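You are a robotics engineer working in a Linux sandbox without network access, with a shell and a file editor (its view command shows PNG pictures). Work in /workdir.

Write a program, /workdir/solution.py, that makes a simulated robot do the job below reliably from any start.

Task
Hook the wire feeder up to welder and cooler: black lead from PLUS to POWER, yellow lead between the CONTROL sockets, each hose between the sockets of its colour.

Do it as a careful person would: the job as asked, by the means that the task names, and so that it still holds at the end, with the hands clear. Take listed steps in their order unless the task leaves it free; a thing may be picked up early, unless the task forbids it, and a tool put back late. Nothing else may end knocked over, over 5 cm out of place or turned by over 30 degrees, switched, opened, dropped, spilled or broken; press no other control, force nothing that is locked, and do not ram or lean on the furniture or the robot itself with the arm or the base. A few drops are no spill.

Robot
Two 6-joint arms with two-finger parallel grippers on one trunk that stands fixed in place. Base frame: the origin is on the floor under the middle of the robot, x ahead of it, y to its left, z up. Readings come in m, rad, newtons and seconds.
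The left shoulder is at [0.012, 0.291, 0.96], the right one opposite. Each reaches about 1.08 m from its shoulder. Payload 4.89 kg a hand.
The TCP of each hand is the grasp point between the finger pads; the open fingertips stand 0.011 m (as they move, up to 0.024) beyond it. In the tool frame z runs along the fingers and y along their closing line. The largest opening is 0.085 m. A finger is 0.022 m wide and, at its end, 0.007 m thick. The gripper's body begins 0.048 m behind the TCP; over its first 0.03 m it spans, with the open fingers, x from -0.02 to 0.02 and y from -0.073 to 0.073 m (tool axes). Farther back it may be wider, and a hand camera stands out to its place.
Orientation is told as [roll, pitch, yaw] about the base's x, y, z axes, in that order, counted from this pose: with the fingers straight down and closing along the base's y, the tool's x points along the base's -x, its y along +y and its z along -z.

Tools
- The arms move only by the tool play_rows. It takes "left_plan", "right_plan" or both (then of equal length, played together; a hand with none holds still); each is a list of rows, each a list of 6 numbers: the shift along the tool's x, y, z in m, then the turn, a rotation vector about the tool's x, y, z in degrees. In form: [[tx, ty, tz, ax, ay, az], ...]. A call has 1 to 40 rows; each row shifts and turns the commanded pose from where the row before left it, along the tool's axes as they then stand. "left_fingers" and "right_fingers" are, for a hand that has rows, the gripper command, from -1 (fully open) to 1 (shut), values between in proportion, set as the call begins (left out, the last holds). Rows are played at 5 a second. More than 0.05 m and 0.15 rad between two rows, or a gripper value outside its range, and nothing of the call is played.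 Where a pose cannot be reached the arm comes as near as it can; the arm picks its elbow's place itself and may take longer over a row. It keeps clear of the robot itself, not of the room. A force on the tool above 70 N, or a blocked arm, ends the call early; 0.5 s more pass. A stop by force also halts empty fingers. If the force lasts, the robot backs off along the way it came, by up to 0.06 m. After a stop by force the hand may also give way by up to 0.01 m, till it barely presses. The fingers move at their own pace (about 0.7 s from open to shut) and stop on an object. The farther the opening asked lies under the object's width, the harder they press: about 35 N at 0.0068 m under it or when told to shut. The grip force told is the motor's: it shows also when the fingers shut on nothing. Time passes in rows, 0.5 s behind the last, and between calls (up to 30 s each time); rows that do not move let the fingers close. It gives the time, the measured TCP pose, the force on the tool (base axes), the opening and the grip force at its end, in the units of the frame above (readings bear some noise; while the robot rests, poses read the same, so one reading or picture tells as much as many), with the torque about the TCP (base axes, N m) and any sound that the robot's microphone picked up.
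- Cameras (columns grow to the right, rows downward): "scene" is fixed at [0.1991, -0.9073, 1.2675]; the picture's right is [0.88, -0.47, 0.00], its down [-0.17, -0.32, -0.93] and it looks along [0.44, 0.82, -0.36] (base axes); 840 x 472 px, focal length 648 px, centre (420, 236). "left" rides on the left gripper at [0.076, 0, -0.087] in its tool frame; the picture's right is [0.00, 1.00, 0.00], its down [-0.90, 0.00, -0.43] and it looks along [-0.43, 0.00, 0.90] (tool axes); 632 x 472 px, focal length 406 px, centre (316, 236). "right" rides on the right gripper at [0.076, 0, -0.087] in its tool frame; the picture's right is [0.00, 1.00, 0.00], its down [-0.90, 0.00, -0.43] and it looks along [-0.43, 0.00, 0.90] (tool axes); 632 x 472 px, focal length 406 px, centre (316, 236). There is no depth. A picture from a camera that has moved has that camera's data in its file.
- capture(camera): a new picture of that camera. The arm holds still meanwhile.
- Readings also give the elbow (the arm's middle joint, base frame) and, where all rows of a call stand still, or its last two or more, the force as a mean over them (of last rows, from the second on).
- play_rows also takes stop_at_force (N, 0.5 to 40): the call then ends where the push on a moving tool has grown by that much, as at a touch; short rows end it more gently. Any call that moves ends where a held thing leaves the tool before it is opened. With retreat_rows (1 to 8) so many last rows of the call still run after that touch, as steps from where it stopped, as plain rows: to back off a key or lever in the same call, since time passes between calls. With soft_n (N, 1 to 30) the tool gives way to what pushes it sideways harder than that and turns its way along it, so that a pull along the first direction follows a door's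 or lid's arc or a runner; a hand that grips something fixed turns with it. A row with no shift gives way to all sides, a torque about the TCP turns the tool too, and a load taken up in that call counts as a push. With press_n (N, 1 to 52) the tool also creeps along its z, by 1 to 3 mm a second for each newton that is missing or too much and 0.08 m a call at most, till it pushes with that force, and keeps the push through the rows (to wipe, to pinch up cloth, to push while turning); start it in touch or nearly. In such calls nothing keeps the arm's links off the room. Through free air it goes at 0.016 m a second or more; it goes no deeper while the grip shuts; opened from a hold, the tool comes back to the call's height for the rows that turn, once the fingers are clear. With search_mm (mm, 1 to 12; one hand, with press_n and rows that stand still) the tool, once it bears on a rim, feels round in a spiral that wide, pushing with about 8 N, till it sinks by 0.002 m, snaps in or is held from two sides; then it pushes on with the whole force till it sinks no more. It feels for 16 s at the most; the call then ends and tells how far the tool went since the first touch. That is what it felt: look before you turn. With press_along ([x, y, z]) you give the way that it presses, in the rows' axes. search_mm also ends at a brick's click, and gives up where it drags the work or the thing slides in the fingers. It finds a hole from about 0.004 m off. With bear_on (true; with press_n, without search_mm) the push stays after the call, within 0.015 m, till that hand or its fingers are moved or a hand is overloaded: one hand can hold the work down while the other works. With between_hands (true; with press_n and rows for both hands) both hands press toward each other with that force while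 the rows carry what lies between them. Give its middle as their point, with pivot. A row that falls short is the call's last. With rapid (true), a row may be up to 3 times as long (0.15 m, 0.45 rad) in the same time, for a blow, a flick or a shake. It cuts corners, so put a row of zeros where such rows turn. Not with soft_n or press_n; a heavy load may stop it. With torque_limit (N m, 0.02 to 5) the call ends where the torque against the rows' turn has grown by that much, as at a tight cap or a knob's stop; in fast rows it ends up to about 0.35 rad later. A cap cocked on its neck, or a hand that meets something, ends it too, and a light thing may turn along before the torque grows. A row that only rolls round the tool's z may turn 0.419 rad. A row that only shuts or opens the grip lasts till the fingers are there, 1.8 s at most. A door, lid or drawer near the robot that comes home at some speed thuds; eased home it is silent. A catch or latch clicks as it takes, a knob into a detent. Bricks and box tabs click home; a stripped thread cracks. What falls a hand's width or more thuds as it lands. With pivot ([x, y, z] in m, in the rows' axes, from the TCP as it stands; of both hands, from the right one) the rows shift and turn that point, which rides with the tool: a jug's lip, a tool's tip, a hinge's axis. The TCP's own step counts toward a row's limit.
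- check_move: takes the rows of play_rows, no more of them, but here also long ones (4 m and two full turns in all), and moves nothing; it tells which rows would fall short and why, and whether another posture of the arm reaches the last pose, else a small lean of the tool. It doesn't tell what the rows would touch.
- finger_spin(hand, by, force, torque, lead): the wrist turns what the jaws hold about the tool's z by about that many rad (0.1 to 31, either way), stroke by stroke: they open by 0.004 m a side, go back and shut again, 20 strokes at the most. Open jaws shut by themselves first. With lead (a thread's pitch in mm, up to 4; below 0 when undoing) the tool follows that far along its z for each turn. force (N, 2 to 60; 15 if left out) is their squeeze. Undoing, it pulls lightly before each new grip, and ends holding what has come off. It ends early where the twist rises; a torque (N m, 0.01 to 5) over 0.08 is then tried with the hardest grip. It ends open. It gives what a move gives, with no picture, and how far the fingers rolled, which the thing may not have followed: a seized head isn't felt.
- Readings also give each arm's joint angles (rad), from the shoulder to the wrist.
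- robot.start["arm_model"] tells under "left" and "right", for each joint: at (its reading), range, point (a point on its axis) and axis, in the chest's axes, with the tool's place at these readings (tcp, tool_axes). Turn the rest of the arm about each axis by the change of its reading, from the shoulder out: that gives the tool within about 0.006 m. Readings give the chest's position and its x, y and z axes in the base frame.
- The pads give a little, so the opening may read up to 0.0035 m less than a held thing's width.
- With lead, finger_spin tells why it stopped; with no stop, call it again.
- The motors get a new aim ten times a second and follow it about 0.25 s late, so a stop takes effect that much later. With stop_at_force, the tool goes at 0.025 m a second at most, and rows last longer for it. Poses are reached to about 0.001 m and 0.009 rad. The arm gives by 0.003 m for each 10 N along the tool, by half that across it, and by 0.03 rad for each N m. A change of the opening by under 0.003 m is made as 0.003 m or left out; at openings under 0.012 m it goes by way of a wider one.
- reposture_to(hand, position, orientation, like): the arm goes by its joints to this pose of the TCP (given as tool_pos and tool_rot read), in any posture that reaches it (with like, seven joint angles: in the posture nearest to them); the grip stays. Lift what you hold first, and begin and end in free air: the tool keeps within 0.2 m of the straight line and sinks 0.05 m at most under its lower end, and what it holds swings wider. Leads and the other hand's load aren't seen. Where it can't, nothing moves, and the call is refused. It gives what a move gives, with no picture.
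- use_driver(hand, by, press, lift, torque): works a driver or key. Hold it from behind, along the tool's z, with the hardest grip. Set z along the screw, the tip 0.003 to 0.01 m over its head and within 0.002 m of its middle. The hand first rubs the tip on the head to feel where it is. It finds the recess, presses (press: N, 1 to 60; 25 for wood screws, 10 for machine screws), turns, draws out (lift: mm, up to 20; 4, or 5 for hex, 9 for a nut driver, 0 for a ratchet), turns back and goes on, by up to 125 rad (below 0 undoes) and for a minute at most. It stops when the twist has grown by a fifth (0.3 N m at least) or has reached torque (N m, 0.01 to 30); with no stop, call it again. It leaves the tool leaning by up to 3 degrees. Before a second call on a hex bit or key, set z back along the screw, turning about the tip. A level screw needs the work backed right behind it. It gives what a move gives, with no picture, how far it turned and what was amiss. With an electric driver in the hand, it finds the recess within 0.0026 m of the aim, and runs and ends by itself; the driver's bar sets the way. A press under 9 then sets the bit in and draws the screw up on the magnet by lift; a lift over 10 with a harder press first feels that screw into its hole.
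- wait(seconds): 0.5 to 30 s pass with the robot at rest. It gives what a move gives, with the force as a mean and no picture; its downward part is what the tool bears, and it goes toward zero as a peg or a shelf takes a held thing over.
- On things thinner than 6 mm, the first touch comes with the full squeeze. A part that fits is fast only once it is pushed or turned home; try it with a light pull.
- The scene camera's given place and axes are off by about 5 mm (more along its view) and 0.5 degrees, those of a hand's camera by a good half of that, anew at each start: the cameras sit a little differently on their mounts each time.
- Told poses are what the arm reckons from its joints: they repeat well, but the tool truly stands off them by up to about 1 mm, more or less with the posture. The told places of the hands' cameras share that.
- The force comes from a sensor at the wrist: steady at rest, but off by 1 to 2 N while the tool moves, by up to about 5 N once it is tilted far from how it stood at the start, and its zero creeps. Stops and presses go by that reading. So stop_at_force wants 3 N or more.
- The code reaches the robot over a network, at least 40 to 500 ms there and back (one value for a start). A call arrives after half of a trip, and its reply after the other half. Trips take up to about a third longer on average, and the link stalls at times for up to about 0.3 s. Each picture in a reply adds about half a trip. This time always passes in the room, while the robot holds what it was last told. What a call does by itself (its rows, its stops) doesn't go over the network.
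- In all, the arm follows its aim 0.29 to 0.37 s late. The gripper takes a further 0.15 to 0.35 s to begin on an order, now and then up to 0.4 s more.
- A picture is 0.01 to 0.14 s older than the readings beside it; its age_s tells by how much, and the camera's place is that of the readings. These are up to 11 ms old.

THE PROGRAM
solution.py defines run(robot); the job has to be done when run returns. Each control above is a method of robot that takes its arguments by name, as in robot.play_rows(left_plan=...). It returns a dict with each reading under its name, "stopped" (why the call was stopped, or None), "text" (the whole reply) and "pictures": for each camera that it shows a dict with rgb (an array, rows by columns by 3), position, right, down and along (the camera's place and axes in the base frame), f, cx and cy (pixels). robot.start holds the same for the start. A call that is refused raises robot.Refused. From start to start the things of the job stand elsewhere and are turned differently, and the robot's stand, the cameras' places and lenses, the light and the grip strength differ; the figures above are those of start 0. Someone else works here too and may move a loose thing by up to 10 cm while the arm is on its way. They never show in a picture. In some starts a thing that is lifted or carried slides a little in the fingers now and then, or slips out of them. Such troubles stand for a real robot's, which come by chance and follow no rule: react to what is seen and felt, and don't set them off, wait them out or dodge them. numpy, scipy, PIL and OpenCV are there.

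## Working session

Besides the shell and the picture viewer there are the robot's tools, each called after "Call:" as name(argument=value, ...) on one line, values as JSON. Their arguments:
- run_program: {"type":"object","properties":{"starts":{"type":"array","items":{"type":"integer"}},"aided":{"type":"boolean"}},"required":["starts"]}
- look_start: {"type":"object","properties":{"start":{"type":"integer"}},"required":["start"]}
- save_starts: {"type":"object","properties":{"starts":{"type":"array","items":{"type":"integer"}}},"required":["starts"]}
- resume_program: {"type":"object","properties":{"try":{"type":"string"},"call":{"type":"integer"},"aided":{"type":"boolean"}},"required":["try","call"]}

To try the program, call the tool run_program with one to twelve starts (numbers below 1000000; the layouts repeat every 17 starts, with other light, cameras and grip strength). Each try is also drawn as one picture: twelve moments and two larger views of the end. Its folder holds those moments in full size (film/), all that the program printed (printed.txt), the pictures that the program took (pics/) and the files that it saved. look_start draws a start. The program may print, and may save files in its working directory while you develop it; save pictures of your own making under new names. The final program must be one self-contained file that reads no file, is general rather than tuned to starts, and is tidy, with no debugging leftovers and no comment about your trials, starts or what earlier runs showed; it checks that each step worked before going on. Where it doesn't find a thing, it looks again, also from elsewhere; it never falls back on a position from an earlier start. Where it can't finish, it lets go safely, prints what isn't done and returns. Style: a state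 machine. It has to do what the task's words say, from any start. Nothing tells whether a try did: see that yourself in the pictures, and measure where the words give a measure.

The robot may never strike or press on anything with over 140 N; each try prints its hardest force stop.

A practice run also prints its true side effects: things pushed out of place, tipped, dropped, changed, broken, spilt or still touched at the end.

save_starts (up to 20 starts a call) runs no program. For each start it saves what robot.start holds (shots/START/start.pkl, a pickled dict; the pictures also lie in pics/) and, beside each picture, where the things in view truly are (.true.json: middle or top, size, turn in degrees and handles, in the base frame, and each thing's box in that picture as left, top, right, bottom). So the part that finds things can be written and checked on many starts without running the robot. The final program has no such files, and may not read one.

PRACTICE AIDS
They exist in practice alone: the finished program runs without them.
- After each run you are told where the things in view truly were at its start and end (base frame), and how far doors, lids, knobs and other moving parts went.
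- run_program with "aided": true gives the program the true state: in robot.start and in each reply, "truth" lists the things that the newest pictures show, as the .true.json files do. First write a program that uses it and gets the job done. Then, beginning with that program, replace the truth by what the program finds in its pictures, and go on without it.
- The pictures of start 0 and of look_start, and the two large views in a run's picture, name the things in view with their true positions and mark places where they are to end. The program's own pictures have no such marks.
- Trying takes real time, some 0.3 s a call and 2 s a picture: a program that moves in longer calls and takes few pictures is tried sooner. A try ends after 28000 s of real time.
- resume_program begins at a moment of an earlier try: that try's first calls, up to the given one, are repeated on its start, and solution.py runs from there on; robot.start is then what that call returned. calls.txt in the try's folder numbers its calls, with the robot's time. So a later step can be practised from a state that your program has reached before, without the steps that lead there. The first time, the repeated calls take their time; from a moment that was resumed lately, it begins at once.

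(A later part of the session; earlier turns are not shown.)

```bash
cd /workdir && ls && wc -l src/* dev/* && cat src/a_head.py src/b_rings.py
```

```text
dev
pics
runs
shots
solution.py
src
start0
view
   167 src/a_head.py
   114 src/b2_machines.py
   122 src/b_rings.py
   286 src/c_plugs.py
   109 src/d_arm.py
    77 src/e_room.py
   426 src/f_job.py
    42 dev/base.py
     3 dev/brief.sh
    12 dev/build.py
    39 dev/exp1.py
    34 dev/geo.py
    12 dev/grid.py
    16 dev/hand.py
  1277 dev/lib.py
    17 dev/prof.py
    21 dev/sheet.py
     9 dev/t1.py
    25 dev/t_ba.py
    13 dev/t_col.py
    20 dev/t_exam.py
    19 dev/t_feat.py
    13 dev/t_hold.py
    11 dev/t_ik.py
    32 dev/t_plugs.py
    11 dev/t_rings.py
    18 dev/t_survey.py
    34 dev/tools.py
    74 dev/wrap.py
     8 dev/z.py
  3061 total
"""Hook the wire feeder up to the welder and the water cooler.

The right hand does the work and sees with its own camera; the left hand is parked.
A state machine (class Job) surveys the sockets, then, plug by plug, finds, grips,
carries and pushes home, and at last inspects every socket. Units are m, rad and N.
"""
from dataclasses import dataclass, replace
from enum import Enum, auto
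from itertools import combinations, product

import cv2
import numpy as np
from scipy.ndimage import gaussian_filter1d, map_coordinates
from scipy.optimize import least_squares
from scipy.spatial import cKDTree
from scipy.spatial.transform import Rotation

UP = np.array([0.0, 0.0, 1.0])
DEG = np.pi / 180


# ---------------------------------------------------------------- geometry

def ahead(heading):
    return np.array([np.cos(heading), np.sin(heading), 0.0])


def leftward(heading):
    return np.array([-np.sin(heading), np.cos(heading), 0.0])


def bearing(vector):
    return float(np.arctan2(vector[1], vector[0]))


def wrap(angle):
    return (angle + np.pi) % (2 * np.pi) - np.pi


def length(vector):
    return np.linalg.norm(vector, axis=-1)


def unit(vector):
    return vector / length(vector)[..., None]


def ramp(value, zero, one):
    return np.clip((value - zero) / (one - zero), 0, 1)


def grid(*axes):
    """All combinations of the values given for each coordinate, one a row."""
    return np.array(list(product(*axes)), float)


def spin(rotation_vector):
    return Rotation.from_rotvec(rotation_vector).as_matrix()


def turn_between(a, b):
    """The rotation vector, in a's axes, that takes orientation a to b."""
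    return Rotation.from_matrix(a.T @ b).as_rotvec()


FINGERS_DOWN = np.diag([-1.0, 1.0, -1.0])


def facing(heading, lean, roll=0.0):
    """Tool axes with the camera behind and the fingers slanting down and forward."""
    return Rotation.from_euler("ZXY", [heading, roll, -lean]).as_matrix() @ FINGERS_DOWN


def level(heading, pitch=0.0):
    """Axes that point forward, to the left and up; a pitch above zero raises the front."""
    return Rotation.from_euler("ZY", [heading, -pitch]).as_matrix()


@dataclass(frozen=True)
class Pose:
    place: np.ndarray
    axes: np.ndarray

    def __matmul__(self, other):
        return Pose(self.points(other.place), self.axes @ other.axes)

    @property
    def inverse(self):
        return Pose(-self.place @ self.axes, self.axes.T)

    @property
    def angles(self):
        """Heading, lean and roll of a tool, as `facing` takes them."""
        heading, roll, tilt = Rotation.from_matrix(self.axes @ FINGERS_DOWN).as_euler("ZXY")
        return np.array([heading, -tilt, roll])

    def points(self, local):
        return self.place + local @ self.axes.T

    def local(self, points):
        return (points - self.place) @ self.axes

    def shifted(self, shift):
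        return Pose(self.place + shift, self.axes)

    def backed(self, distance):
        return self.shifted(-distance * self.axes[:, 2])

    def toward(self, other, share):
        return Pose(self.place + share * (other.place - self.place),
                    facing(*(self.angles + share * (other.angles - self.angles))))


@dataclass(frozen=True)
class Box:
    frame: Pose
    low: tuple
    high: tuple

    @property
    def corners(self):
        return self.frame.points(grid(*zip(self.low, self.high)))

    def distance(self, points):
        local = self.frame.local(points)
        beyond = np.maximum(self.low - local, local - self.high)
        return length(np.maximum(beyond, 0)) + np.minimum(beyond.max(-1), 0)


class View:
    """A picture with its camera; `mount` corrects the told place and axes."""

    def __init__(self, picture, mount):
        self.rgb = np.asarray(picture["rgb"], np.float32)
        axes = np.array([picture["right"], picture["down"], picture["along"]], float).T
        self.told = Pose(np.array(picture["position"], float), Rotation.from_matrix(axes).as_matrix())
        self.f = float(picture["f"])
        self.centre = np.array([picture["cx"], picture["cy"]], float) - 0.5
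        self.camera = self.told @ mount
        self.place = self.camera.place

    def project(self, points):
        local = self.camera.local(points)
        return self.f * local[..., :2] / np.maximum(local[..., 2:], 1e-3) + self.centre

    def rays(self, pixels):
        flat = (np.asarray(pixels, float) - self.centre) / self.f
        return np.concatenate([flat, np.ones_like(flat[..., :1])], -1) @ self.camera.axes.T

    def on_plane(self, pixels, point, normal):
        rays = self.rays(pixels)
        return self.place + rays * ((point - self.place) @ normal / (rays @ normal))[..., None]

    def depth(self, points):
        return self.camera.local(points)[..., 2]

    def shows(self, pixels, border=0):
        height, width = self.rgb.shape[:2]
        u, v = pixels[..., 0], pixels[..., 1]
        return (u >= border) & (v >= border) & (u <= width - 1 - border) & (v <= height - 1 - border)


def sample(image, pixels):
    """Bilinear look-up in a one-channel image."""
    return map_coordinates(image, [pixels[..., 1], pixels[..., 0]], order=1, mode="nearest")


# ---------------------------------------------------------------- seeing sockets

RING = 0.0166                 # radius of a socket's thin white ring
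COLLET = 0.0088               # outer radius of the metal round its hole
SOCKET_HEIGHT = 0.045         # of the holes above the bench
CIRCLE = np.stack([np.cos(np.arange(60) * 6 * DEG), np.sin(np.arange(60) * 6 * DEG)], -1)


@dataclass(eq=False)
class Ring:
    colour: str
    centre: np.ndarray
    heading: float            # the way a plug goes in


def whiteness(view):
    return cv2.GaussianBlur(view.rgb.min(2), (0, 0), 0.6)


def ring_colour(view, pixels, white_pixels):
    """Names the colour at `pixels`, measured against the socket's own metal."""
    red, green, blue = (np.median(sample(view.rgb[..., c], pixels))
                        / (np.median(sample(view.rgb[..., c], white_pixels)) + 1) for c in range(3))
    if blue > 1.45 * red and blue > 0.45:
        return "blue"
    if red > 1.5 * blue and red > 0.55:
        return "yellow" if green > 0.62 * red else "red"
    return "black" if max(red, green, blue) < 0.7 else None


def on_panel(centre, heading, flat):
    """Points of a panel from their places (to the right, up) about `centre`."""
    return centre - flat[..., :1] * leftward(heading) + flat[..., 1:] * UP


def trace_ring(view, white, centre, heading, reach):
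    """The pixels of the white ring's crest, sought along spokes round `centre`."""
    pixel = view.depth(centre) / view.f
    radii = RING + np.arange(-reach, reach + 1e-6, 0.0001)
    spokes = on_panel(centre, heading, CIRCLE[:, None] * radii[:, None])
    pixels = view.project(spokes)
    values = sample(white, pixels)
    width = max(0.0006, 0.8 * pixel) / 0.0001
    crest = -gaussian_filter1d(values, width, axis=1, order=2, mode="nearest") * width ** 2
    best = crest.argmax(1)
    rows = np.arange(len(CIRCLE))
    strength = crest[rows, best]
    good = ((strength > 2.0) & (strength > 0.05 * values[rows, best]) & (best > 1) & (best < len(radii) - 2)
            & view.shows(pixels[rows, best], 2))
    return pixels[rows, best][good]


def fit_ring(view, crest, centre, heading, turn=False):
    """Centre, heading and the count of crest pixels that lie on the fitted ring."""
    def misses(p):
        return np.linalg.norm(view.on_plane(crest, p[:3], ahead(heading + p[3])) - p[:3], axis=1) - RING

    def residuals(p):
        return np.r_[misses(p) / tolerance, p[3] / (0.5 if turn else 1e-3)]

    tolerance = max(0.0002, 0.3 * view.depth(centre) / view.f)
    p = least_squares(residuals, np.r_[centre, 0.0], loss="cauchy", x_scale=[1e-3] * 3 + [0.05]).x
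    return p[:3], heading + p[3], int((abs(misses(p)) < 2 * tolerance).sum())


def measure_ring(view, white, centre, heading, turn=False, needed=32):
    """Fits a socket's ring near a predicted place; None where no ring shows there."""
    if view.depth(centre) < 0.05 or not view.shows(view.project(centre)):
        return None
    for reach in (0.004, 0.002):
        crest = trace_ring(view, white, centre, heading, reach)
        if len(crest) < needed:
            return None
        centre, heading, count = fit_ring(view, crest, centre, heading, turn)
    if count < needed:
        return None
    band, metal = (view.project(on_panel(centre, heading, CIRCLE * r)) for r in (0.0125, 0.0074))
    colour = ring_colour(view, band, metal)
    if colour is None or np.percentile(sample(white, metal), 70) < 1.3 * np.median(sample(white, band)):
        return None
    return Ring(colour, centre, heading)


def round_blobs(view):
    """Outlines in the picture that are close to ellipses."""
    for image in (whiteness(view), cv2.GaussianBlur(view.rgb.max(2), (0, 0), 0.6)):
        for level in (45, 65, 90, 120, 155):
            outlines, _ = cv2.findContours((image > level).astype(np.uint8), cv2.RETR_LIST, cv2.CHAIN_APPROX_NONE)
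            for outline in outlines:
                if not 20 <= len(outline) <= 400:
                    continue
                middle, (short, long), _ = cv2.fitEllipse(outline)
                if short > 0.35 * long and long > 8:
                    area = cv2.contourArea(outline) / (np.pi / 4 * short * long)
                    if 0.95 < area < 1.03 and cv2.arcLength(outline, True) < 1.13 * np.pi * np.hypot(short, long) / 2 ** 0.5:
                        yield np.array(middle), outline[:, 0].astype(float)


def find_rings(view):
    """All sockets that a picture shows, each placed by its ring's size."""
    white, rings, tried = whiteness(view), [], []
    for middle, outline in round_blobs(view):
        ray = view.rays(middle)
        headings = bearing(ray) + np.arange(-60, 61, 10) * DEG
        radii = np.array([np.linalg.norm(view.on_plane(outline, view.place + ray, ahead(h)) - view.place - ray, axis=1)
                          for h in headings])
        spread = radii.std(1) / radii.mean(1)
        for side in (np.arange(0, 7), np.arange(6, 13)):
            k = side[spread[side].argmin()]
            for true_radius in (RING + 0.0005, COLLET):
                centre = view.place + ray * true_radius / radii[k].mean()
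                known = [r for r in rings if np.linalg.norm(view.project(r.centre) - middle) < 4]
                again = [1 for c, h in tried if np.linalg.norm(c - centre) < 0.008 and abs(h - headings[k]) < 0.2]
                if spread[k] > 0.09 or known or again or not 0.1 < view.depth(centre) < 1.0:
                    continue
                tried.append((centre, headings[k]))
                ring = measure_ring(view, white, centre, headings[k], turn=True, needed=42)
                if ring and np.linalg.norm(view.project(ring.centre) - middle) < 3:
                    rings.append(ring)
    return rings
```

```bash
cd /workdir && cat src/b2_machines.py
```

```text
def label_likeness(view, centre, heading, word):
    """How well the lettering over a socket matches `word`, 1 at best."""
    def cropped(ink):
        rows, columns = np.nonzero(ink > 0.5 * (ink.max() + np.median(ink)))
        patch = ink[rows.min():rows.max() + 1, columns.min():columns.max() + 1]
        return cv2.GaussianBlur(cv2.resize(patch, (96, 24), interpolation=cv2.INTER_AREA), (0, 0), 1.5).ravel()

    field = np.stack(np.meshgrid(np.arange(-0.031, 0.031, 0.00025), np.arange(0.042, 0.020, -0.00025)), -1)
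    seen = sample(whiteness(view), view.project(on_panel(centre, heading, field)))
    written = cv2.putText(np.zeros((120, 500), np.uint8), word, (20, 90), cv2.FONT_HERSHEY_SIMPLEX, 3, 255, 12)
    return np.corrcoef(cropped(seen), cropped(written.astype(np.float32)))[0, 1] if np.ptp(seen) > 10 else 0.0


# ---------------------------------------------------------------- the machines

@dataclass(frozen=True)
class Model:
    colours: tuple
    pitch: float              # between neighbouring sockets
    width: float
    height: float             # with the handle
    knobs: bool = False


MODELS = {"feeder": Model(("black", "blue", "red", "yellow"), 0.056, 0.23, 0.14),
          "welder": Model(("black", "black", "yellow"), 0.064, 0.20, 0.305, knobs=True),
          "cooler": Model(("blue", "red"), 0.080, 0.175, 0.285)}
PLINTH, STEP, DEPTH = 0.097, 0.03, 0.27    # the socket panel's height, how far it stands out, a machine's depth


@dataclass
class Machine:
    model: Model
    rings: list               # from left to right

    @property
    def heading(self):
        return bearing(self.rings[-1].centre - self.rings[0].centre) + np.pi / 2

    @property
    def centre(self):
        return np.mean([ring.centre for ring in self.rings], 0)

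    @property
    def boxes(self):
        frame = Pose(self.centre - SOCKET_HEIGHT * UP, level(self.heading))
        half = self.model.width / 2
        boxes = [Box(frame, (0, -half, 0), (DEPTH, half, PLINTH)),
                 Box(frame, (STEP, -half, 0), (DEPTH, half, self.model.height))]
        return boxes + [Box(frame, (0.008, -0.07, 0.15), (STEP, 0.07, 0.195))] * self.model.knobs


def group_rings(rings):
    """Tells the machines by the colours and the spacing of their sockets."""
    machines, rings = {}, list(rings)
    for name, model in MODELS.items():
        best = 0.009
        for group in combinations(rings, len(model.colours)):
            if tuple(sorted(ring.colour for ring in group)) != model.colours:
                continue
            left = leftward(bearing(sum(ahead(ring.heading) for ring in group)))
            machine = Machine(model, sorted(group, key=lambda ring: -ring.centre @ left))
            places = np.array([ring.centre for ring in machine.rings])
            misfit = length(np.diff(places, axis=0) + model.pitch * left).mean() / np.sqrt(len(group))
            if misfit < best:
                best, machines[name] = misfit, machine
        if name in machines:
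            rings = [ring for ring in rings if not any(ring is taken for taken in machines[name].rings)]
    return machines


class Survey:
    """Places the sockets, and with them the camera on its mount, from all sightings together."""

    def __init__(self):
        self.mount = Pose(np.zeros(3), np.eye(3))
        self.rings, self.sightings = [], []

    def add(self, picture):
        view = View(picture, self.mount)
        for seen in find_rings(view):
            gaps = [length(seen.centre - ring.centre) if ring.colour == seen.colour else 1 for ring in self.rings]
            if min(gaps, default=1) > 0.025:
                gaps.append(0)
                self.rings.append(seen)
            self.sightings.append((view.told, int(np.argmin(gaps)), view.camera.local(seen.centre), view.f))
        if self.sightings:
            self.adjust()
        return view

    def adjust(self):
        told, index, seen, f = zip(*self.sightings)
        places, axes = np.array([pose.place for pose in told]), np.array([pose.axes for pose in told])
        index, seen, f = np.array(index), np.array(seen), np.array(f)
        depth = seen[:, 2:]
        across, along = np.hypot(0.0003, 0.4 * depth / f[:, None]), 0.0005 + 0.03 * depth ** 2

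        def residuals(p):
            local = (np.einsum("ni,nij->nj", p[7:].reshape(-1, 3)[index] - places, axes) - p[:3]) @ spin(p[3:6])
            return np.r_[((local[:, :2] * depth / local[:, 2:] - seen[:, :2]) / across).ravel(),
                         ((local[:, 2:] - depth * (1 + p[6])) / along).ravel(),
                         p[:3] / 0.003, p[3:6] / 0.006, p[6] / 0.005]

        start = np.r_[self.mount.place, turn_between(np.eye(3), self.mount.axes), 0,
                      np.ravel([ring.centre for ring in self.rings])]
        p = least_squares(residuals, start, loss="soft_l1", x_scale="jac").x
        self.mount = Pose(p[:3], spin(p[3:6]))
        for ring, centre in zip(self.rings, p[7:].reshape(-1, 3)):
            ring.centre = centre

    def close_sightings(self, ring):
        return sum(self.rings[index] is ring and seen[2] < 0.35 for _, index, seen, _ in self.sightings)
```

```bash
cd /workdir && cat src/c_plugs.py
```

```text
# ---------------------------------------------------------------- seeing leads

@dataclass(frozen=True)
class Shape:
    """A plug's profile; lengths are counted back from the tip of its pin."""
    pin: float                # where the pin ends and the body begins
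    front: float              # where the coloured sleeve begins
    shoulder: float           # where the sleeve starts to taper
    length: float
    radius: float
    neck: float               # radius at the taper's end
    cable: float              # radius of the cable
    grip: float               # best place for the pads


HOSE = Shape(0.014, 0.021, 0.044, 0.052, 0.0078, 0.0049, 0.0035, 0.032)
SHAPES = {"black": Shape(0.013, 0.0135, 0.056, 0.064, 0.0103, 0.0050, 0.0040, 0.036),
          "yellow": Shape(0.010, 0.017, 0.0445, 0.052, 0.0093, 0.0043, 0.0030, 0.030),
          "blue": HOSE, "red": HOSE}
FINGER_ROW = 278              # the hand's own fingers show below this picture row


@dataclass
class Plug:
    colour: str
    middle: np.ndarray        # the point of its axis at shape.grip
    heading: float
    pitch: float = 0.0        # above zero with the pin raised
    score: float = 0.0

    @property
    def shape(self):
        return SHAPES[self.colour]

    @property
    def axes(self):
        return level(self.heading, self.pitch)

    @property
    def pose(self):
        return Pose(self.middle, self.axes)

    def at(self, station):
        return self.middle + np.multiply.outer(self.shape.grip - np.asarray(station), self.axes[:, 0])

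    def moved(self, change):
        """Shifted forward, left and up, and turned in heading and pitch."""
        shift = change[0] * ahead(self.heading) + change[1] * leftward(self.heading) + change[2] * UP
        return replace(self, middle=self.middle + shift, heading=self.heading + change[3], pitch=self.pitch + change[4])


def disc(radius):
    size = 2 * max(1, int(round(radius))) + 1
    return cv2.getStructuringElement(cv2.MORPH_ELLIPSE, (size, size))


class BenchView(View):
    """A view of the bench that tells, pixel by pixel, which lead it shows."""

    def __init__(self, picture, mount, bench_z, solids=()):
        super().__init__(picture, mount)
        self.bench_z = bench_z
        self.open = np.ones(self.rgb.shape[:2], np.uint8)
        self.open[FINGER_ROW:] = 0
        for corners in solids:
            self.hide(corners)
        smooth = cv2.GaussianBlur(self.rgb, (0, 0), 0.7)
        red, green, blue = cv2.split(smooth)
        top = smooth.max(2) + 10
        greenish, warm = (green - (red + blue) / 2) / top, (red - blue) / top
        bench = (self.open > 0) & (abs(greenish) < 0.05) & (warm > 0.15) & (top > 70)
        if bench.sum() > 500:
            greenish -= np.median(greenish[bench])
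        self.leads = {
            "yellow": np.maximum(ramp(greenish, 0.04, 0.10),
                                 ramp(blue / (green + 1), 0.33, 0.22) * ramp(greenish, -0.01, 0.03) * ramp(top, 50, 70)),
            "red": ramp(-greenish, 0.11, 0.19) * (warm > 0),
            "blue": ramp(-warm, 0.05, 0.2)}
        self.leads["black"] = self.blackness(red, blue)
        self.things = np.maximum.reduce(list(self.leads.values()))
        self.edges = {"yellow": 2.2 * (green - (red + blue) / 2), "red": red - 1.4 * green,
                      "blue": blue - 0.5 * red - 0.3 * green,
                      "black": -22 * np.sqrt(np.maximum(red - 0.5 * blue, 1)), "brass": 250 * (red - 2 * blue) / (red + 30)}

    def hide(self, corners):
        corners = corners[self.depth(corners) > 0.02]
        if len(corners) >= 3:
            outline = cv2.convexHull(np.clip(self.project(corners), -5000, 5000).astype(np.int32))
            cv2.fillConvexPoly(self.open, outline, 0)

    def blackness(self, red, blue):
        """Black is darker and less warm than the bench beside it; a shadow is darker but warmer."""
        reach = self.depth(self.on_plane(self.centre * [1, 0.6], self.bench_z * UP, UP))
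        kernel = disc(0.016 * self.f / max(reach, 0.12) / 2)
        coloured = np.maximum.reduce(list(self.leads.values()))
        coloured = cv2.dilate(coloured, disc(1.5))

        def beside(channel):
            small = cv2.resize(channel * (1 - coloured), None, fx=0.5, fy=0.5, interpolation=cv2.INTER_AREA)
            return cv2.resize(cv2.morphologyEx(small, cv2.MORPH_CLOSE, kernel), channel.shape[::-1])

        bench_red, bench_blue = beside(red), beside(blue)
        darker = ramp((red - 0.5 * blue + 5) / (np.maximum(bench_red - 0.5 * bench_blue, 0) + 5), 0.72, 0.55)
        cooler = cv2.GaussianBlur((bench_red - bench_blue) / (bench_red + 1) - (red - blue) / (red + 1), (0, 0), 0.8)
        return darker * ramp(cooler, -0.03, 0.05) * (1 - coloured)

    def sees(self, pixels):
        return self.shows(pixels, 1) & (sample(self.open, pixels) > 0)

    def thing_at(self, points, but=None):
        pixels = self.project(points)
        things = sample(self.things, pixels)
        if but:
            things *= 1 - sample(cv2.dilate(self.leads[but], disc(2)), pixels)
        return np.where(self.sees(pixels), things, 1.0)

    def lead_at(self, colour, points, unseen):
        pixels = self.project(points)
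        return np.where(self.sees(pixels), sample(self.leads[colour], pixels), unseen)


def plug_scores(view, colour, middles, forwards):
    """How much like a plug each middle with each forward direction looks, 1 at best."""
    shape = SHAPES[colour]
    middles, forwards = middles[:, None, None], forwards[None, :, None]
    across = unit(np.cross(forwards, middles - view.place))

    def mean(stations, offsets, unseen):
        station, offset = grid(stations, offsets).T[..., None]
        return view.lead_at(colour, middles + (shape.grip - station) * forwards + offset * across, unseen).mean(-1)

    sleeve = np.linspace(shape.front + 0.002, shape.shoulder - 0.001, 5)
    r = shape.radius
    body = np.minimum(mean(sleeve, [-0.72 * r, 0], 0.4), mean(sleeve, [0.72 * r, 0], 0.4))
    flanks = mean(sleeve, [-r - 0.0035, r + 0.0035], 0.3)
    nose = mean([shape.front - 0.011], [-0.8 * r, 0.8 * r], 0.3)
    tail = shape.length + np.array([0.004, 0.010, 0.016])
    cable = mean(tail, [0], 0.5)
    neck = mean(tail + 0.004, [-0.9 * r, 0.9 * r], 0.3)
    return (body - 0.7 * flanks - 0.4 * nose + 0.35 * cable - 0.4 * neck) / 1.35


def spot_plugs(view, colour):
    """Likely plugs of one colour, placed as if they lay on the bench, the best first."""
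    shape = SHAPES[colour]
    rows, columns = np.nonzero((view.leads[colour] * view.open)[::2, ::2] > 0.5)
    middles = view.on_plane(2.0 * np.column_stack([columns, rows]), (view.bench_z + shape.radius) * UP, UP)
    middles = middles[(view.depth(middles) > 0.05) & (view.depth(middles) < 0.7)]
    middles = middles[np.unique(np.round(middles[:, :2] / 0.002), axis=0, return_index=True)[1]]
    around = np.pad(CIRCLE[::5], ((0, 0), (0, 1))) * shape.radius
    filled, wider = (view.lead_at(colour, middles[:, None] + k * around, 0.35).mean(1) for k in (0.75, 1.8))
    order = np.argsort(0.5 * wider - filled)[:900]
    middles = middles[order[filled[order] > 0.5]]
    forwards = np.array([ahead(heading) for heading in np.arange(0, 360, 7.5) * DEG])
    scores, plugs = plug_scores(view, colour, middles, forwards), []
    for k in np.argsort(-scores.max(1)):
        if scores[k].max() < 0.4 or len(plugs) == 6:
            break
        if all(length(middles[k] - plug.middle) > 0.02 for plug in plugs):
            plugs.append(Plug(colour, middles[k], bearing(forwards[scores[k].argmax()]), 0.0, scores[k].max()))
    return plugs


def outline_of(view, plug, rims, count):
    """Points on the outline of a turned part with these rims (station, radius), in the plug's axes,
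    their pixels and the outline's normals."""
    local = np.concatenate([np.column_stack([np.full(len(CIRCLE), plug.shape.grip - s), CIRCLE * r]) for s, r in rims])
    pose = plug.pose
    pixels = view.project(pose.points(local))
    hull = cv2.convexHull(pixels.astype(np.float32), returnPoints=False)[:, 0]
    hull = np.r_[hull, hull[0]]
    run = np.r_[0, np.cumsum(length(np.diff(pixels[hull], axis=0)))]
    steps = np.linspace(0, run[-1], count, endpoint=False)
    points = np.column_stack([np.interp(steps, run, local[hull, k]) for k in range(3)])
    flat = view.project(pose.points(points))
    normals = unit(np.roll(flat, -1, 0) - np.roll(flat, 1, 0) + 1e-9)[:, ::-1] * [1, -1]
    return points, flat, normals * np.sign(((flat - flat.mean(0)) * normals).sum(1))[:, None]


def visible_outlines(view, plug):
    """The parts of a plug's outline that should show as edges, each with the image to seek them in."""
    shape, scale = plug.shape, view.f / max(view.depth(plug.middle), 0.05)
    sleeve = outline_of(view, plug, [(shape.front, shape.radius), (shape.shoulder, shape.radius), (shape.length, shape.neck)], 90)
    cable = view.project(plug.at(shape.length + np.arange(0, 0.014, 0.001)))
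    keep = cKDTree(cable).query(sleeve[1])[0] > (shape.cable + 0.0015) * scale
    if plug.colour != "black":
        return [(view.edges[plug.colour], *(part[keep] for part in sleeve))]
    keep &= sleeve[0][:, 2] > -0.35 * shape.radius      # the underside merges with the plug's shadow
    pin = outline_of(view, plug, [(0, 0.003), (0.002, 0.0045), (shape.pin, 0.0045)], 45)
    clear = np.array([cv2.pointPolygonTest(sleeve[1].astype(np.float32), tuple(pixel), True) < -1 for pixel in pin[1]])
    return [(view.edges["black"], *(part[keep] for part in sleeve)), (view.edges["brass"], *(part[clear] for part in pin))]


def trace_outline(view, plug, reach):
    """Outline points, their normals, the edges found along these within `reach`, and their weights."""
    span = np.clip(reach * view.f / view.depth(plug.middle), 2, 25)
    offsets, traces = np.arange(-span - 2, span + 2, 0.2), []
    for image, points, flat, normals in visible_outlines(view, plug):
        values = sample(image, flat[:, None] + normals[:, None] * offsets[:, None])
        fall = -gaussian_filter1d(values, 4, axis=1, order=1, mode="nearest") / 0.2
        best = (fall * np.exp(-0.5 * (offsets / span) ** 2)).argmax(1)
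        strength = fall[np.arange(len(best)), best]
        weights = ramp(strength, 1, 12) * (view.shows(flat, 3) & (strength > 3) & (abs(offsets[best]) < span))
        traces.append((points, normals, flat + normals * offsets[best][:, None], weights))
    return [np.concatenate(column) for column in zip(*traces)]


def fit_plug(views, plug, spread, reaches=(0.005, 0.003, 0.0015, 0.001)):
    """Fits a plug's outline in all views. `spread` is how far it may differ from `plug`, in the
    terms of Plug.moved. The score is the share of the outline that matches, in the worst view."""
    def misses(p):
        pose = plug.moved(p).pose
        return [((view.project(pose.points(points)) - found) * normals).sum(1) + p[5]
                for view, (points, normals, found, _) in zip(views, traces)]

    def residuals(p):
        return np.concatenate([miss * trace[3] for miss, trace in zip(misses(p), traces)] + [2.0 * p / spread])

    def soft_edges(squares):
        """A Cauchy loss for the edges, a plain one for the expected pose."""
        grown = 1 + squares
        loss = np.array([np.log(grown), 1 / grown, -1 / grown ** 2])
        loss[:, -6:] = [squares[-6:], np.ones(6), np.zeros(6)]
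        return loss

    spread, p = np.r_[spread, 0.3], np.zeros(6)
    for reach in reaches:
        traces = [trace_outline(view, plug.moved(p), reach) for view in views]
        p = least_squares(residuals, p, loss=soft_edges, f_scale=max(0.6, reach * 700), x_scale=spread, max_nfev=15).x
    share = min(((abs(miss) < 1.2) & (trace[3] > 0)).mean() for miss, trace in zip(misses(p), traces))
    return replace(plug.moved(p), score=share)


ON_BENCH = np.array([0.01, 0.01, 0.0002, 20 * DEG, 0.5 * DEG])
ANYWHERE = np.array([0.01, 0.01, 0.008, 20 * DEG, 15 * DEG])


def find_plugs(view, colour):
    """The loose plugs of one colour that a view shows, the clearest first."""
    plugs = []
    for guess in spot_plugs(view, colour):
        plug = fit_plug([view], guess, ON_BENCH)
        likeness = plug_scores(view, colour, plug.middle[None], plug.axes.T[:1])[0, 0]
        plugs.append(replace(plug, score=(likeness + plug.score) / 2))
    plugs.sort(key=lambda plug: -plug.score)
    return [p for k, p in enumerate(plugs) if all(length(p.middle - q.middle) > 0.012 for q in plugs[:k])]


def triangulate(first, second, guess):
    """Where a plug that the first view shows is along its line of sight: a stiff cable may hold it off the bench."""
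    ray = unit(first.place - guess.middle)
    middles = guess.middle + np.arange(0, 0.066, 0.003)[:, None] * ray / ray[2]
    forwards = unit(guess.axes[:, 0] + np.linspace(-0.6, 0.6, 9)[:, None] * ray)
    scores = plug_scores(second, guess.colour, middles, forwards)
    k, j = np.unravel_index(scores.argmax(), scores.shape)
    raised = Plug(guess.colour, middles[k], bearing(forwards[j]), np.arcsin(forwards[j, 2]))
    return max((fit_plug([first, second], start, ANYWHERE) for start in (guess, raised)), key=lambda plug: plug.score)


def settle_plug(views, plug):
    """The closest fit of a plug, laid flat on the bench where the views bear that out."""
    plug = fit_plug(views, plug, ANYWHERE)
    resting = views[0].bench_z + plug.shape.radius
    if max(plug.at([plug.shape.front, plug.shape.shoulder])[:, 2]) < resting + 0.002:
        return fit_plug(views, replace(plug, middle=np.r_[plug.middle[:2], resting], pitch=0.0), ON_BENCH, (0.002, 0.001))
    return plug


def trace_cable(view, plug):
    """Places and headings (toward the plug) along its cable, 1 cm apart, as far back as it shows."""
    ridge = cv2.distanceTransform((view.leads[plug.colour] > 0.4).astype(np.uint8), cv2.DIST_L2, 3)
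    place, heading, trace = plug.at(plug.shape.length + 0.003), plug.heading, []
    place[2] = view.bench_z + plug.shape.cable
    turns, missed = np.arange(-30, 31, 3) * DEG, 0
    while len(trace) < 16 and missed < 3:
        ways = np.array([ahead(heading + turn) for turn in turns])
        pixels = view.project(place - ways[:, None] * np.array([0.006, 0.010, 0.014])[:, None])
        inside = sample(ridge, pixels) * view.sees(pixels)
        best = np.argmax(inside.mean(1) - 0.5 * abs(turns))
        place, heading = place - 0.01 * ways[best], heading + turns[best]
        missed = 0 if inside[best].min() > 1 else missed + 1
        if not missed:
            trace.append((place, heading))
    return trace
```

```bash
cd /workdir && cat src/d_arm.py src/e_room.py
```

```text
# ---------------------------------------------------------------- the arm

WIDEST = 0.085
PAD = 0.011                   # half the width of a finger
LEAN = 18 * DEG               # keeps the gripper's body off the machines' upper faces
CAMERA = np.array([0.076, 0.0, -0.087])
CAMERA_DIP = 64.6 * DEG       # below the horizon, with the fingers straight down


def fingertip(opening):
    """How far the fingertips stand beyond the TCP."""
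    return np.interp(opening, [0.016, 0.025, 0.035, 0.05, WIDEST], [0.0233, 0.0229, 0.022, 0.02, 0.011])


def lowest(opening, lean):
    """How far the lowest corner of a finger lies under the TCP."""
    return fingertip(opening) * np.cos(lean) + PAD * abs(np.sin(lean))


def hand_points(opening):
    """Points on the outside of the hand, its camera and the wrist, in the tool's axes."""
    tip, half = fingertip(opening), opening / 2
    sides = np.array([-1, 0, 1])
    fingers = [grid(sides * x, sides * y, [z]) for x, y, z in (
        (PAD, half + 0.008, tip), (PAD, half + 0.011, tip - 0.02), (0.014, half + 0.014, tip - 0.037),
        (0.02, half + 0.033, tip - 0.051), (0.02, 0.074, -0.055), (0.02, 0.074, -0.075), (0.02, 0.066, -0.095))]
    front = grid([-0.053], sides * 0.03, [-0.087, -0.105, -0.124])
    camera = grid([0.066, 0.098], np.linspace(-0.047, 0.047, 5), [-0.086, -0.118])
    wrist = [np.column_stack([CIRCLE[::5] * radius, np.full(12, z)]) for radius, z in (
        (0.038, -0.075), (0.038, -0.11), (0.042, -0.14), (0.05, -0.17), (0.06, -0.2), (0.07, -0.24), (0.07, -0.3))]
    return np.concatenate(fingers + [front, camera] + wrist)


class Arm:
    """One arm: its last readings, its moves and its reach."""

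    def __init__(self, robot, side):
        self.robot, self.side = robot, side
        self.model = {key: np.array(value) for key, value in robot.start["arm_model"][side].items()}
        self.chest = Pose(np.array(robot.start["chest position"]), np.array(robot.start["chest axes"]).T)
        self.read(robot.start)

    def read(self, reply):
        def reading(name):
            return np.array(reply[f"{self.side}_{name}"], float)

        self.pose = Pose(reading("tool_pos"), Rotation.from_euler("xyz", reading("tool_rot")).as_matrix() @ FINGERS_DOWN)
        self.force = reading("mean force" if f"{self.side}_mean force" in reply else "force")
        self.torque = reading("ft_torque")
        self.opening = float(reading("opening"))
        self.joints = reading("joint angles")
        self.stopped = reply["stopped"]
        self.snapped = "snap" in str(reply.get("heard", ""))

    def play(self, poses, opening=None, rest=0, **options):
        """Plays one row for each pose and `rest` still rows. False where the call was stopped."""
        rows = [[*last.local(pose.place).tolist(), *(turn_between(last.axes, pose.axes) / DEG).tolist()]
                for last, pose in zip([self.pose] + poses, poses)] + [[0.0] * 6] * rest
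        if opening is not None:
            options[f"{self.side}_fingers"] = float(np.clip(1 - 2 * opening / WIDEST, -1, 1))
        for first in range(0, len(rows), 40):
            self.read(self.robot.play_rows(**{f"{self.side}_plan": rows[first:first + 40]}, **options))
            if self.stopped:
                return False
        return True

    def line(self, goal, stride, **options):
        """Goes straight to `goal`, by `stride` a row at most."""
        turn = length(goal.angles - self.pose.angles)
        count = int(np.ceil(max(length(goal.place - self.pose.place) / stride, turn / min(0.13, 6 * stride), 1)))
        return self.play([self.pose.toward(goal, (k + 1) / count) for k in range(count)], **options)

    def nudge(self, shift, stride=0.003, **options):
        return self.line(self.pose.shifted(shift), stride, **options)

    def settle(self, goal):
        """Takes out what is left between the measured pose and `goal`."""
        for _ in range(3):
            if length(goal.place - self.pose.place) > 0.0004 or length(turn_between(goal.axes, self.pose.axes)) > 0.006:
                self.line(goal, 0.005, rest=1)

    def fingers(self, opening):
        return self.play([], opening, rest=3)

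    def picture(self):
        return self.robot.capture(camera=self.side)["pictures"][self.side]

    def reaches(self, goal):
        """Whether the arm gets to `goal` from its posture, with its joints off their limits."""
        model, joints, goal = self.model, self.joints.copy(), self.chest.inverse @ goal
        twist = wrap(self.pose.angles[0]) - (self.chest @ goal).angles[0]
        joints[-1] += twist
        for _ in range(40):
            link, screws = Pose(np.zeros(3), np.eye(3)), []
            for point, axis, angle in zip(model["point"], model["axis"], joints - model["at"]):
                screws.append((link.points(point), link.axes @ axis))
                turned = spin(axis * angle)
                link = link @ Pose(point - turned @ point, turned)
            tool = link @ Pose(model["tcp"], model["tool_axes"].T)
            miss = np.r_[goal.place - tool.place, 0.3 * tool.axes @ turn_between(tool.axes, goal.axes)]
            if length(miss) < 0.001:
                spare = np.minimum(joints - model["range"][:, 0], model["range"][:, 1] - joints)
                return bool((spare[length(model["axis"]) > 0] > 0.2).all())
            slopes = np.array([np.r_[np.cross(axis, tool.place - point), 0.3 * axis] for point, axis in screws])
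            step = slopes @ np.linalg.solve(slopes.T @ slopes + 1e-4 * np.eye(6), miss)
            joints += step * min(1, 0.3 / abs(step).max())
        return False


class Room:
    """Knows where the bench and the machines are, and takes the hand round them."""

    def __init__(self, arm, machines):
        self.arm, self.machines = arm, machines
        self.load = np.zeros((0, 3))          # points of what the hand holds, in the tool's axes
        self.update()

    def update(self):
        machines = self.machines.values()
        self.boxes = [box for machine in machines for box in machine.boxes]
        self.heading = bearing(sum(ahead(machine.heading) for machine in machines))
        self.bench_z = np.mean([machine.centre[2] for machine in machines]) - SOCKET_HEIGHT

    def gaps(self, poses, opening):
        """For each pose, the hand's distance from the machines and its height over the bench."""
        local = np.concatenate([hand_points(opening), self.load])
        points = np.array([pose.points(local) for pose in poses])
        return np.min([box.distance(points).min(1) for box in self.boxes], 0), points[..., 2].min(1) - self.bench_z

    def allows(self, pose, margin, opening=None):
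        gap = self.gaps([pose], self.arm.opening if opening is None else opening)[0][0]
        return gap >= margin and self.arm.reaches(pose)

    def travel(self, goal, pace=5):
        """Takes the hand to `goal` by a way that keeps clear, more slowly where there is little room."""
        start, away = self.arm.pose, -ahead(self.heading)
        gaps, heights = self.gaps([start, goal], self.arm.opening)
        least_gap, least_height = min(0.02, gaps.min() - 0.002), min(0.065, heights.min() - 0.002)
        detours = [0.05 * away + 0.02 * UP, 0.1 * away + 0.04 * UP, 0.17 * away + 0.08 * UP, 0.1 * away + 0.25 * UP]
        routes = [[]] + [[start.shifted(d), goal.shifted(d)] for d in detours]
        for vias in routes:
            stops, poses = [start, *vias, goal], []
            for a, b in zip(stops, stops[1:]):
                count = int(np.ceil(max(length(b.place - a.place) / 0.006, length(b.angles - a.angles) / 0.025, 1)))
                poses += [a.toward(b, (k + 1) / count) for k in range(count)]
            gaps, heights = self.gaps(poses, self.arm.opening)
            if gaps.min() >= least_gap and heights.min() >= least_height and all(map(self.arm.reaches, vias)):
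                rows, k = [], 0
                while k < len(poses) - 1:
                    rows.append(poses[k])
                    k += int(np.clip(gaps[k:k + 10].min() / 0.01, 1, min(pace, 1 + (len(poses) - k) // 3, k + 2)))
                return self.arm.play(rows + [goal]) and length(self.arm.pose.place - goal.place) < 0.01
        return False


def viewpoint(target, heading, dip, distance, lean):
    """The pose from which the camera sees `target` that far off, looking down by `dip`."""
    axes = facing(wrap(heading), lean)
    return Pose(target - distance * level(heading, -dip)[:, 0] - axes @ CAMERA, axes)


@dataclass
class Grip:
    pose: Pose
    opening: float            # on the way down
    clutter: float            # the share of the fingers' way that other things seem to take


def grip_pose(axis_point, heading, pitch, depth, lean):
    """Puts the pads round an axis, so that the fingertips reach `depth` under it."""
    axes = facing(wrap(heading), lean + pitch)
    reach = (lowest(0, lean) - depth) / np.cos(lean)
    return Pose(axis_point - reach * axes[:, 2], axes)


def clutter(views, pose, opening):
    """The share of the fingers' way down that no view shows to be free, for the worse finger."""
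    shares = []
    for side in (-1, 1):
        local = grid(np.linspace(-PAD, PAD, 9), side * (opening / 2 + np.linspace(0, 0.008, 5)),
                     fingertip(opening) - np.array([0.002, 0.01, 0.02, 0.03, 0.04]))
        taken = np.min([view.thing_at(pose.points(local)) for view in views], 0)
        shares.append(taken.reshape(-1, 5).max(1).mean())
    return max(shares)
```

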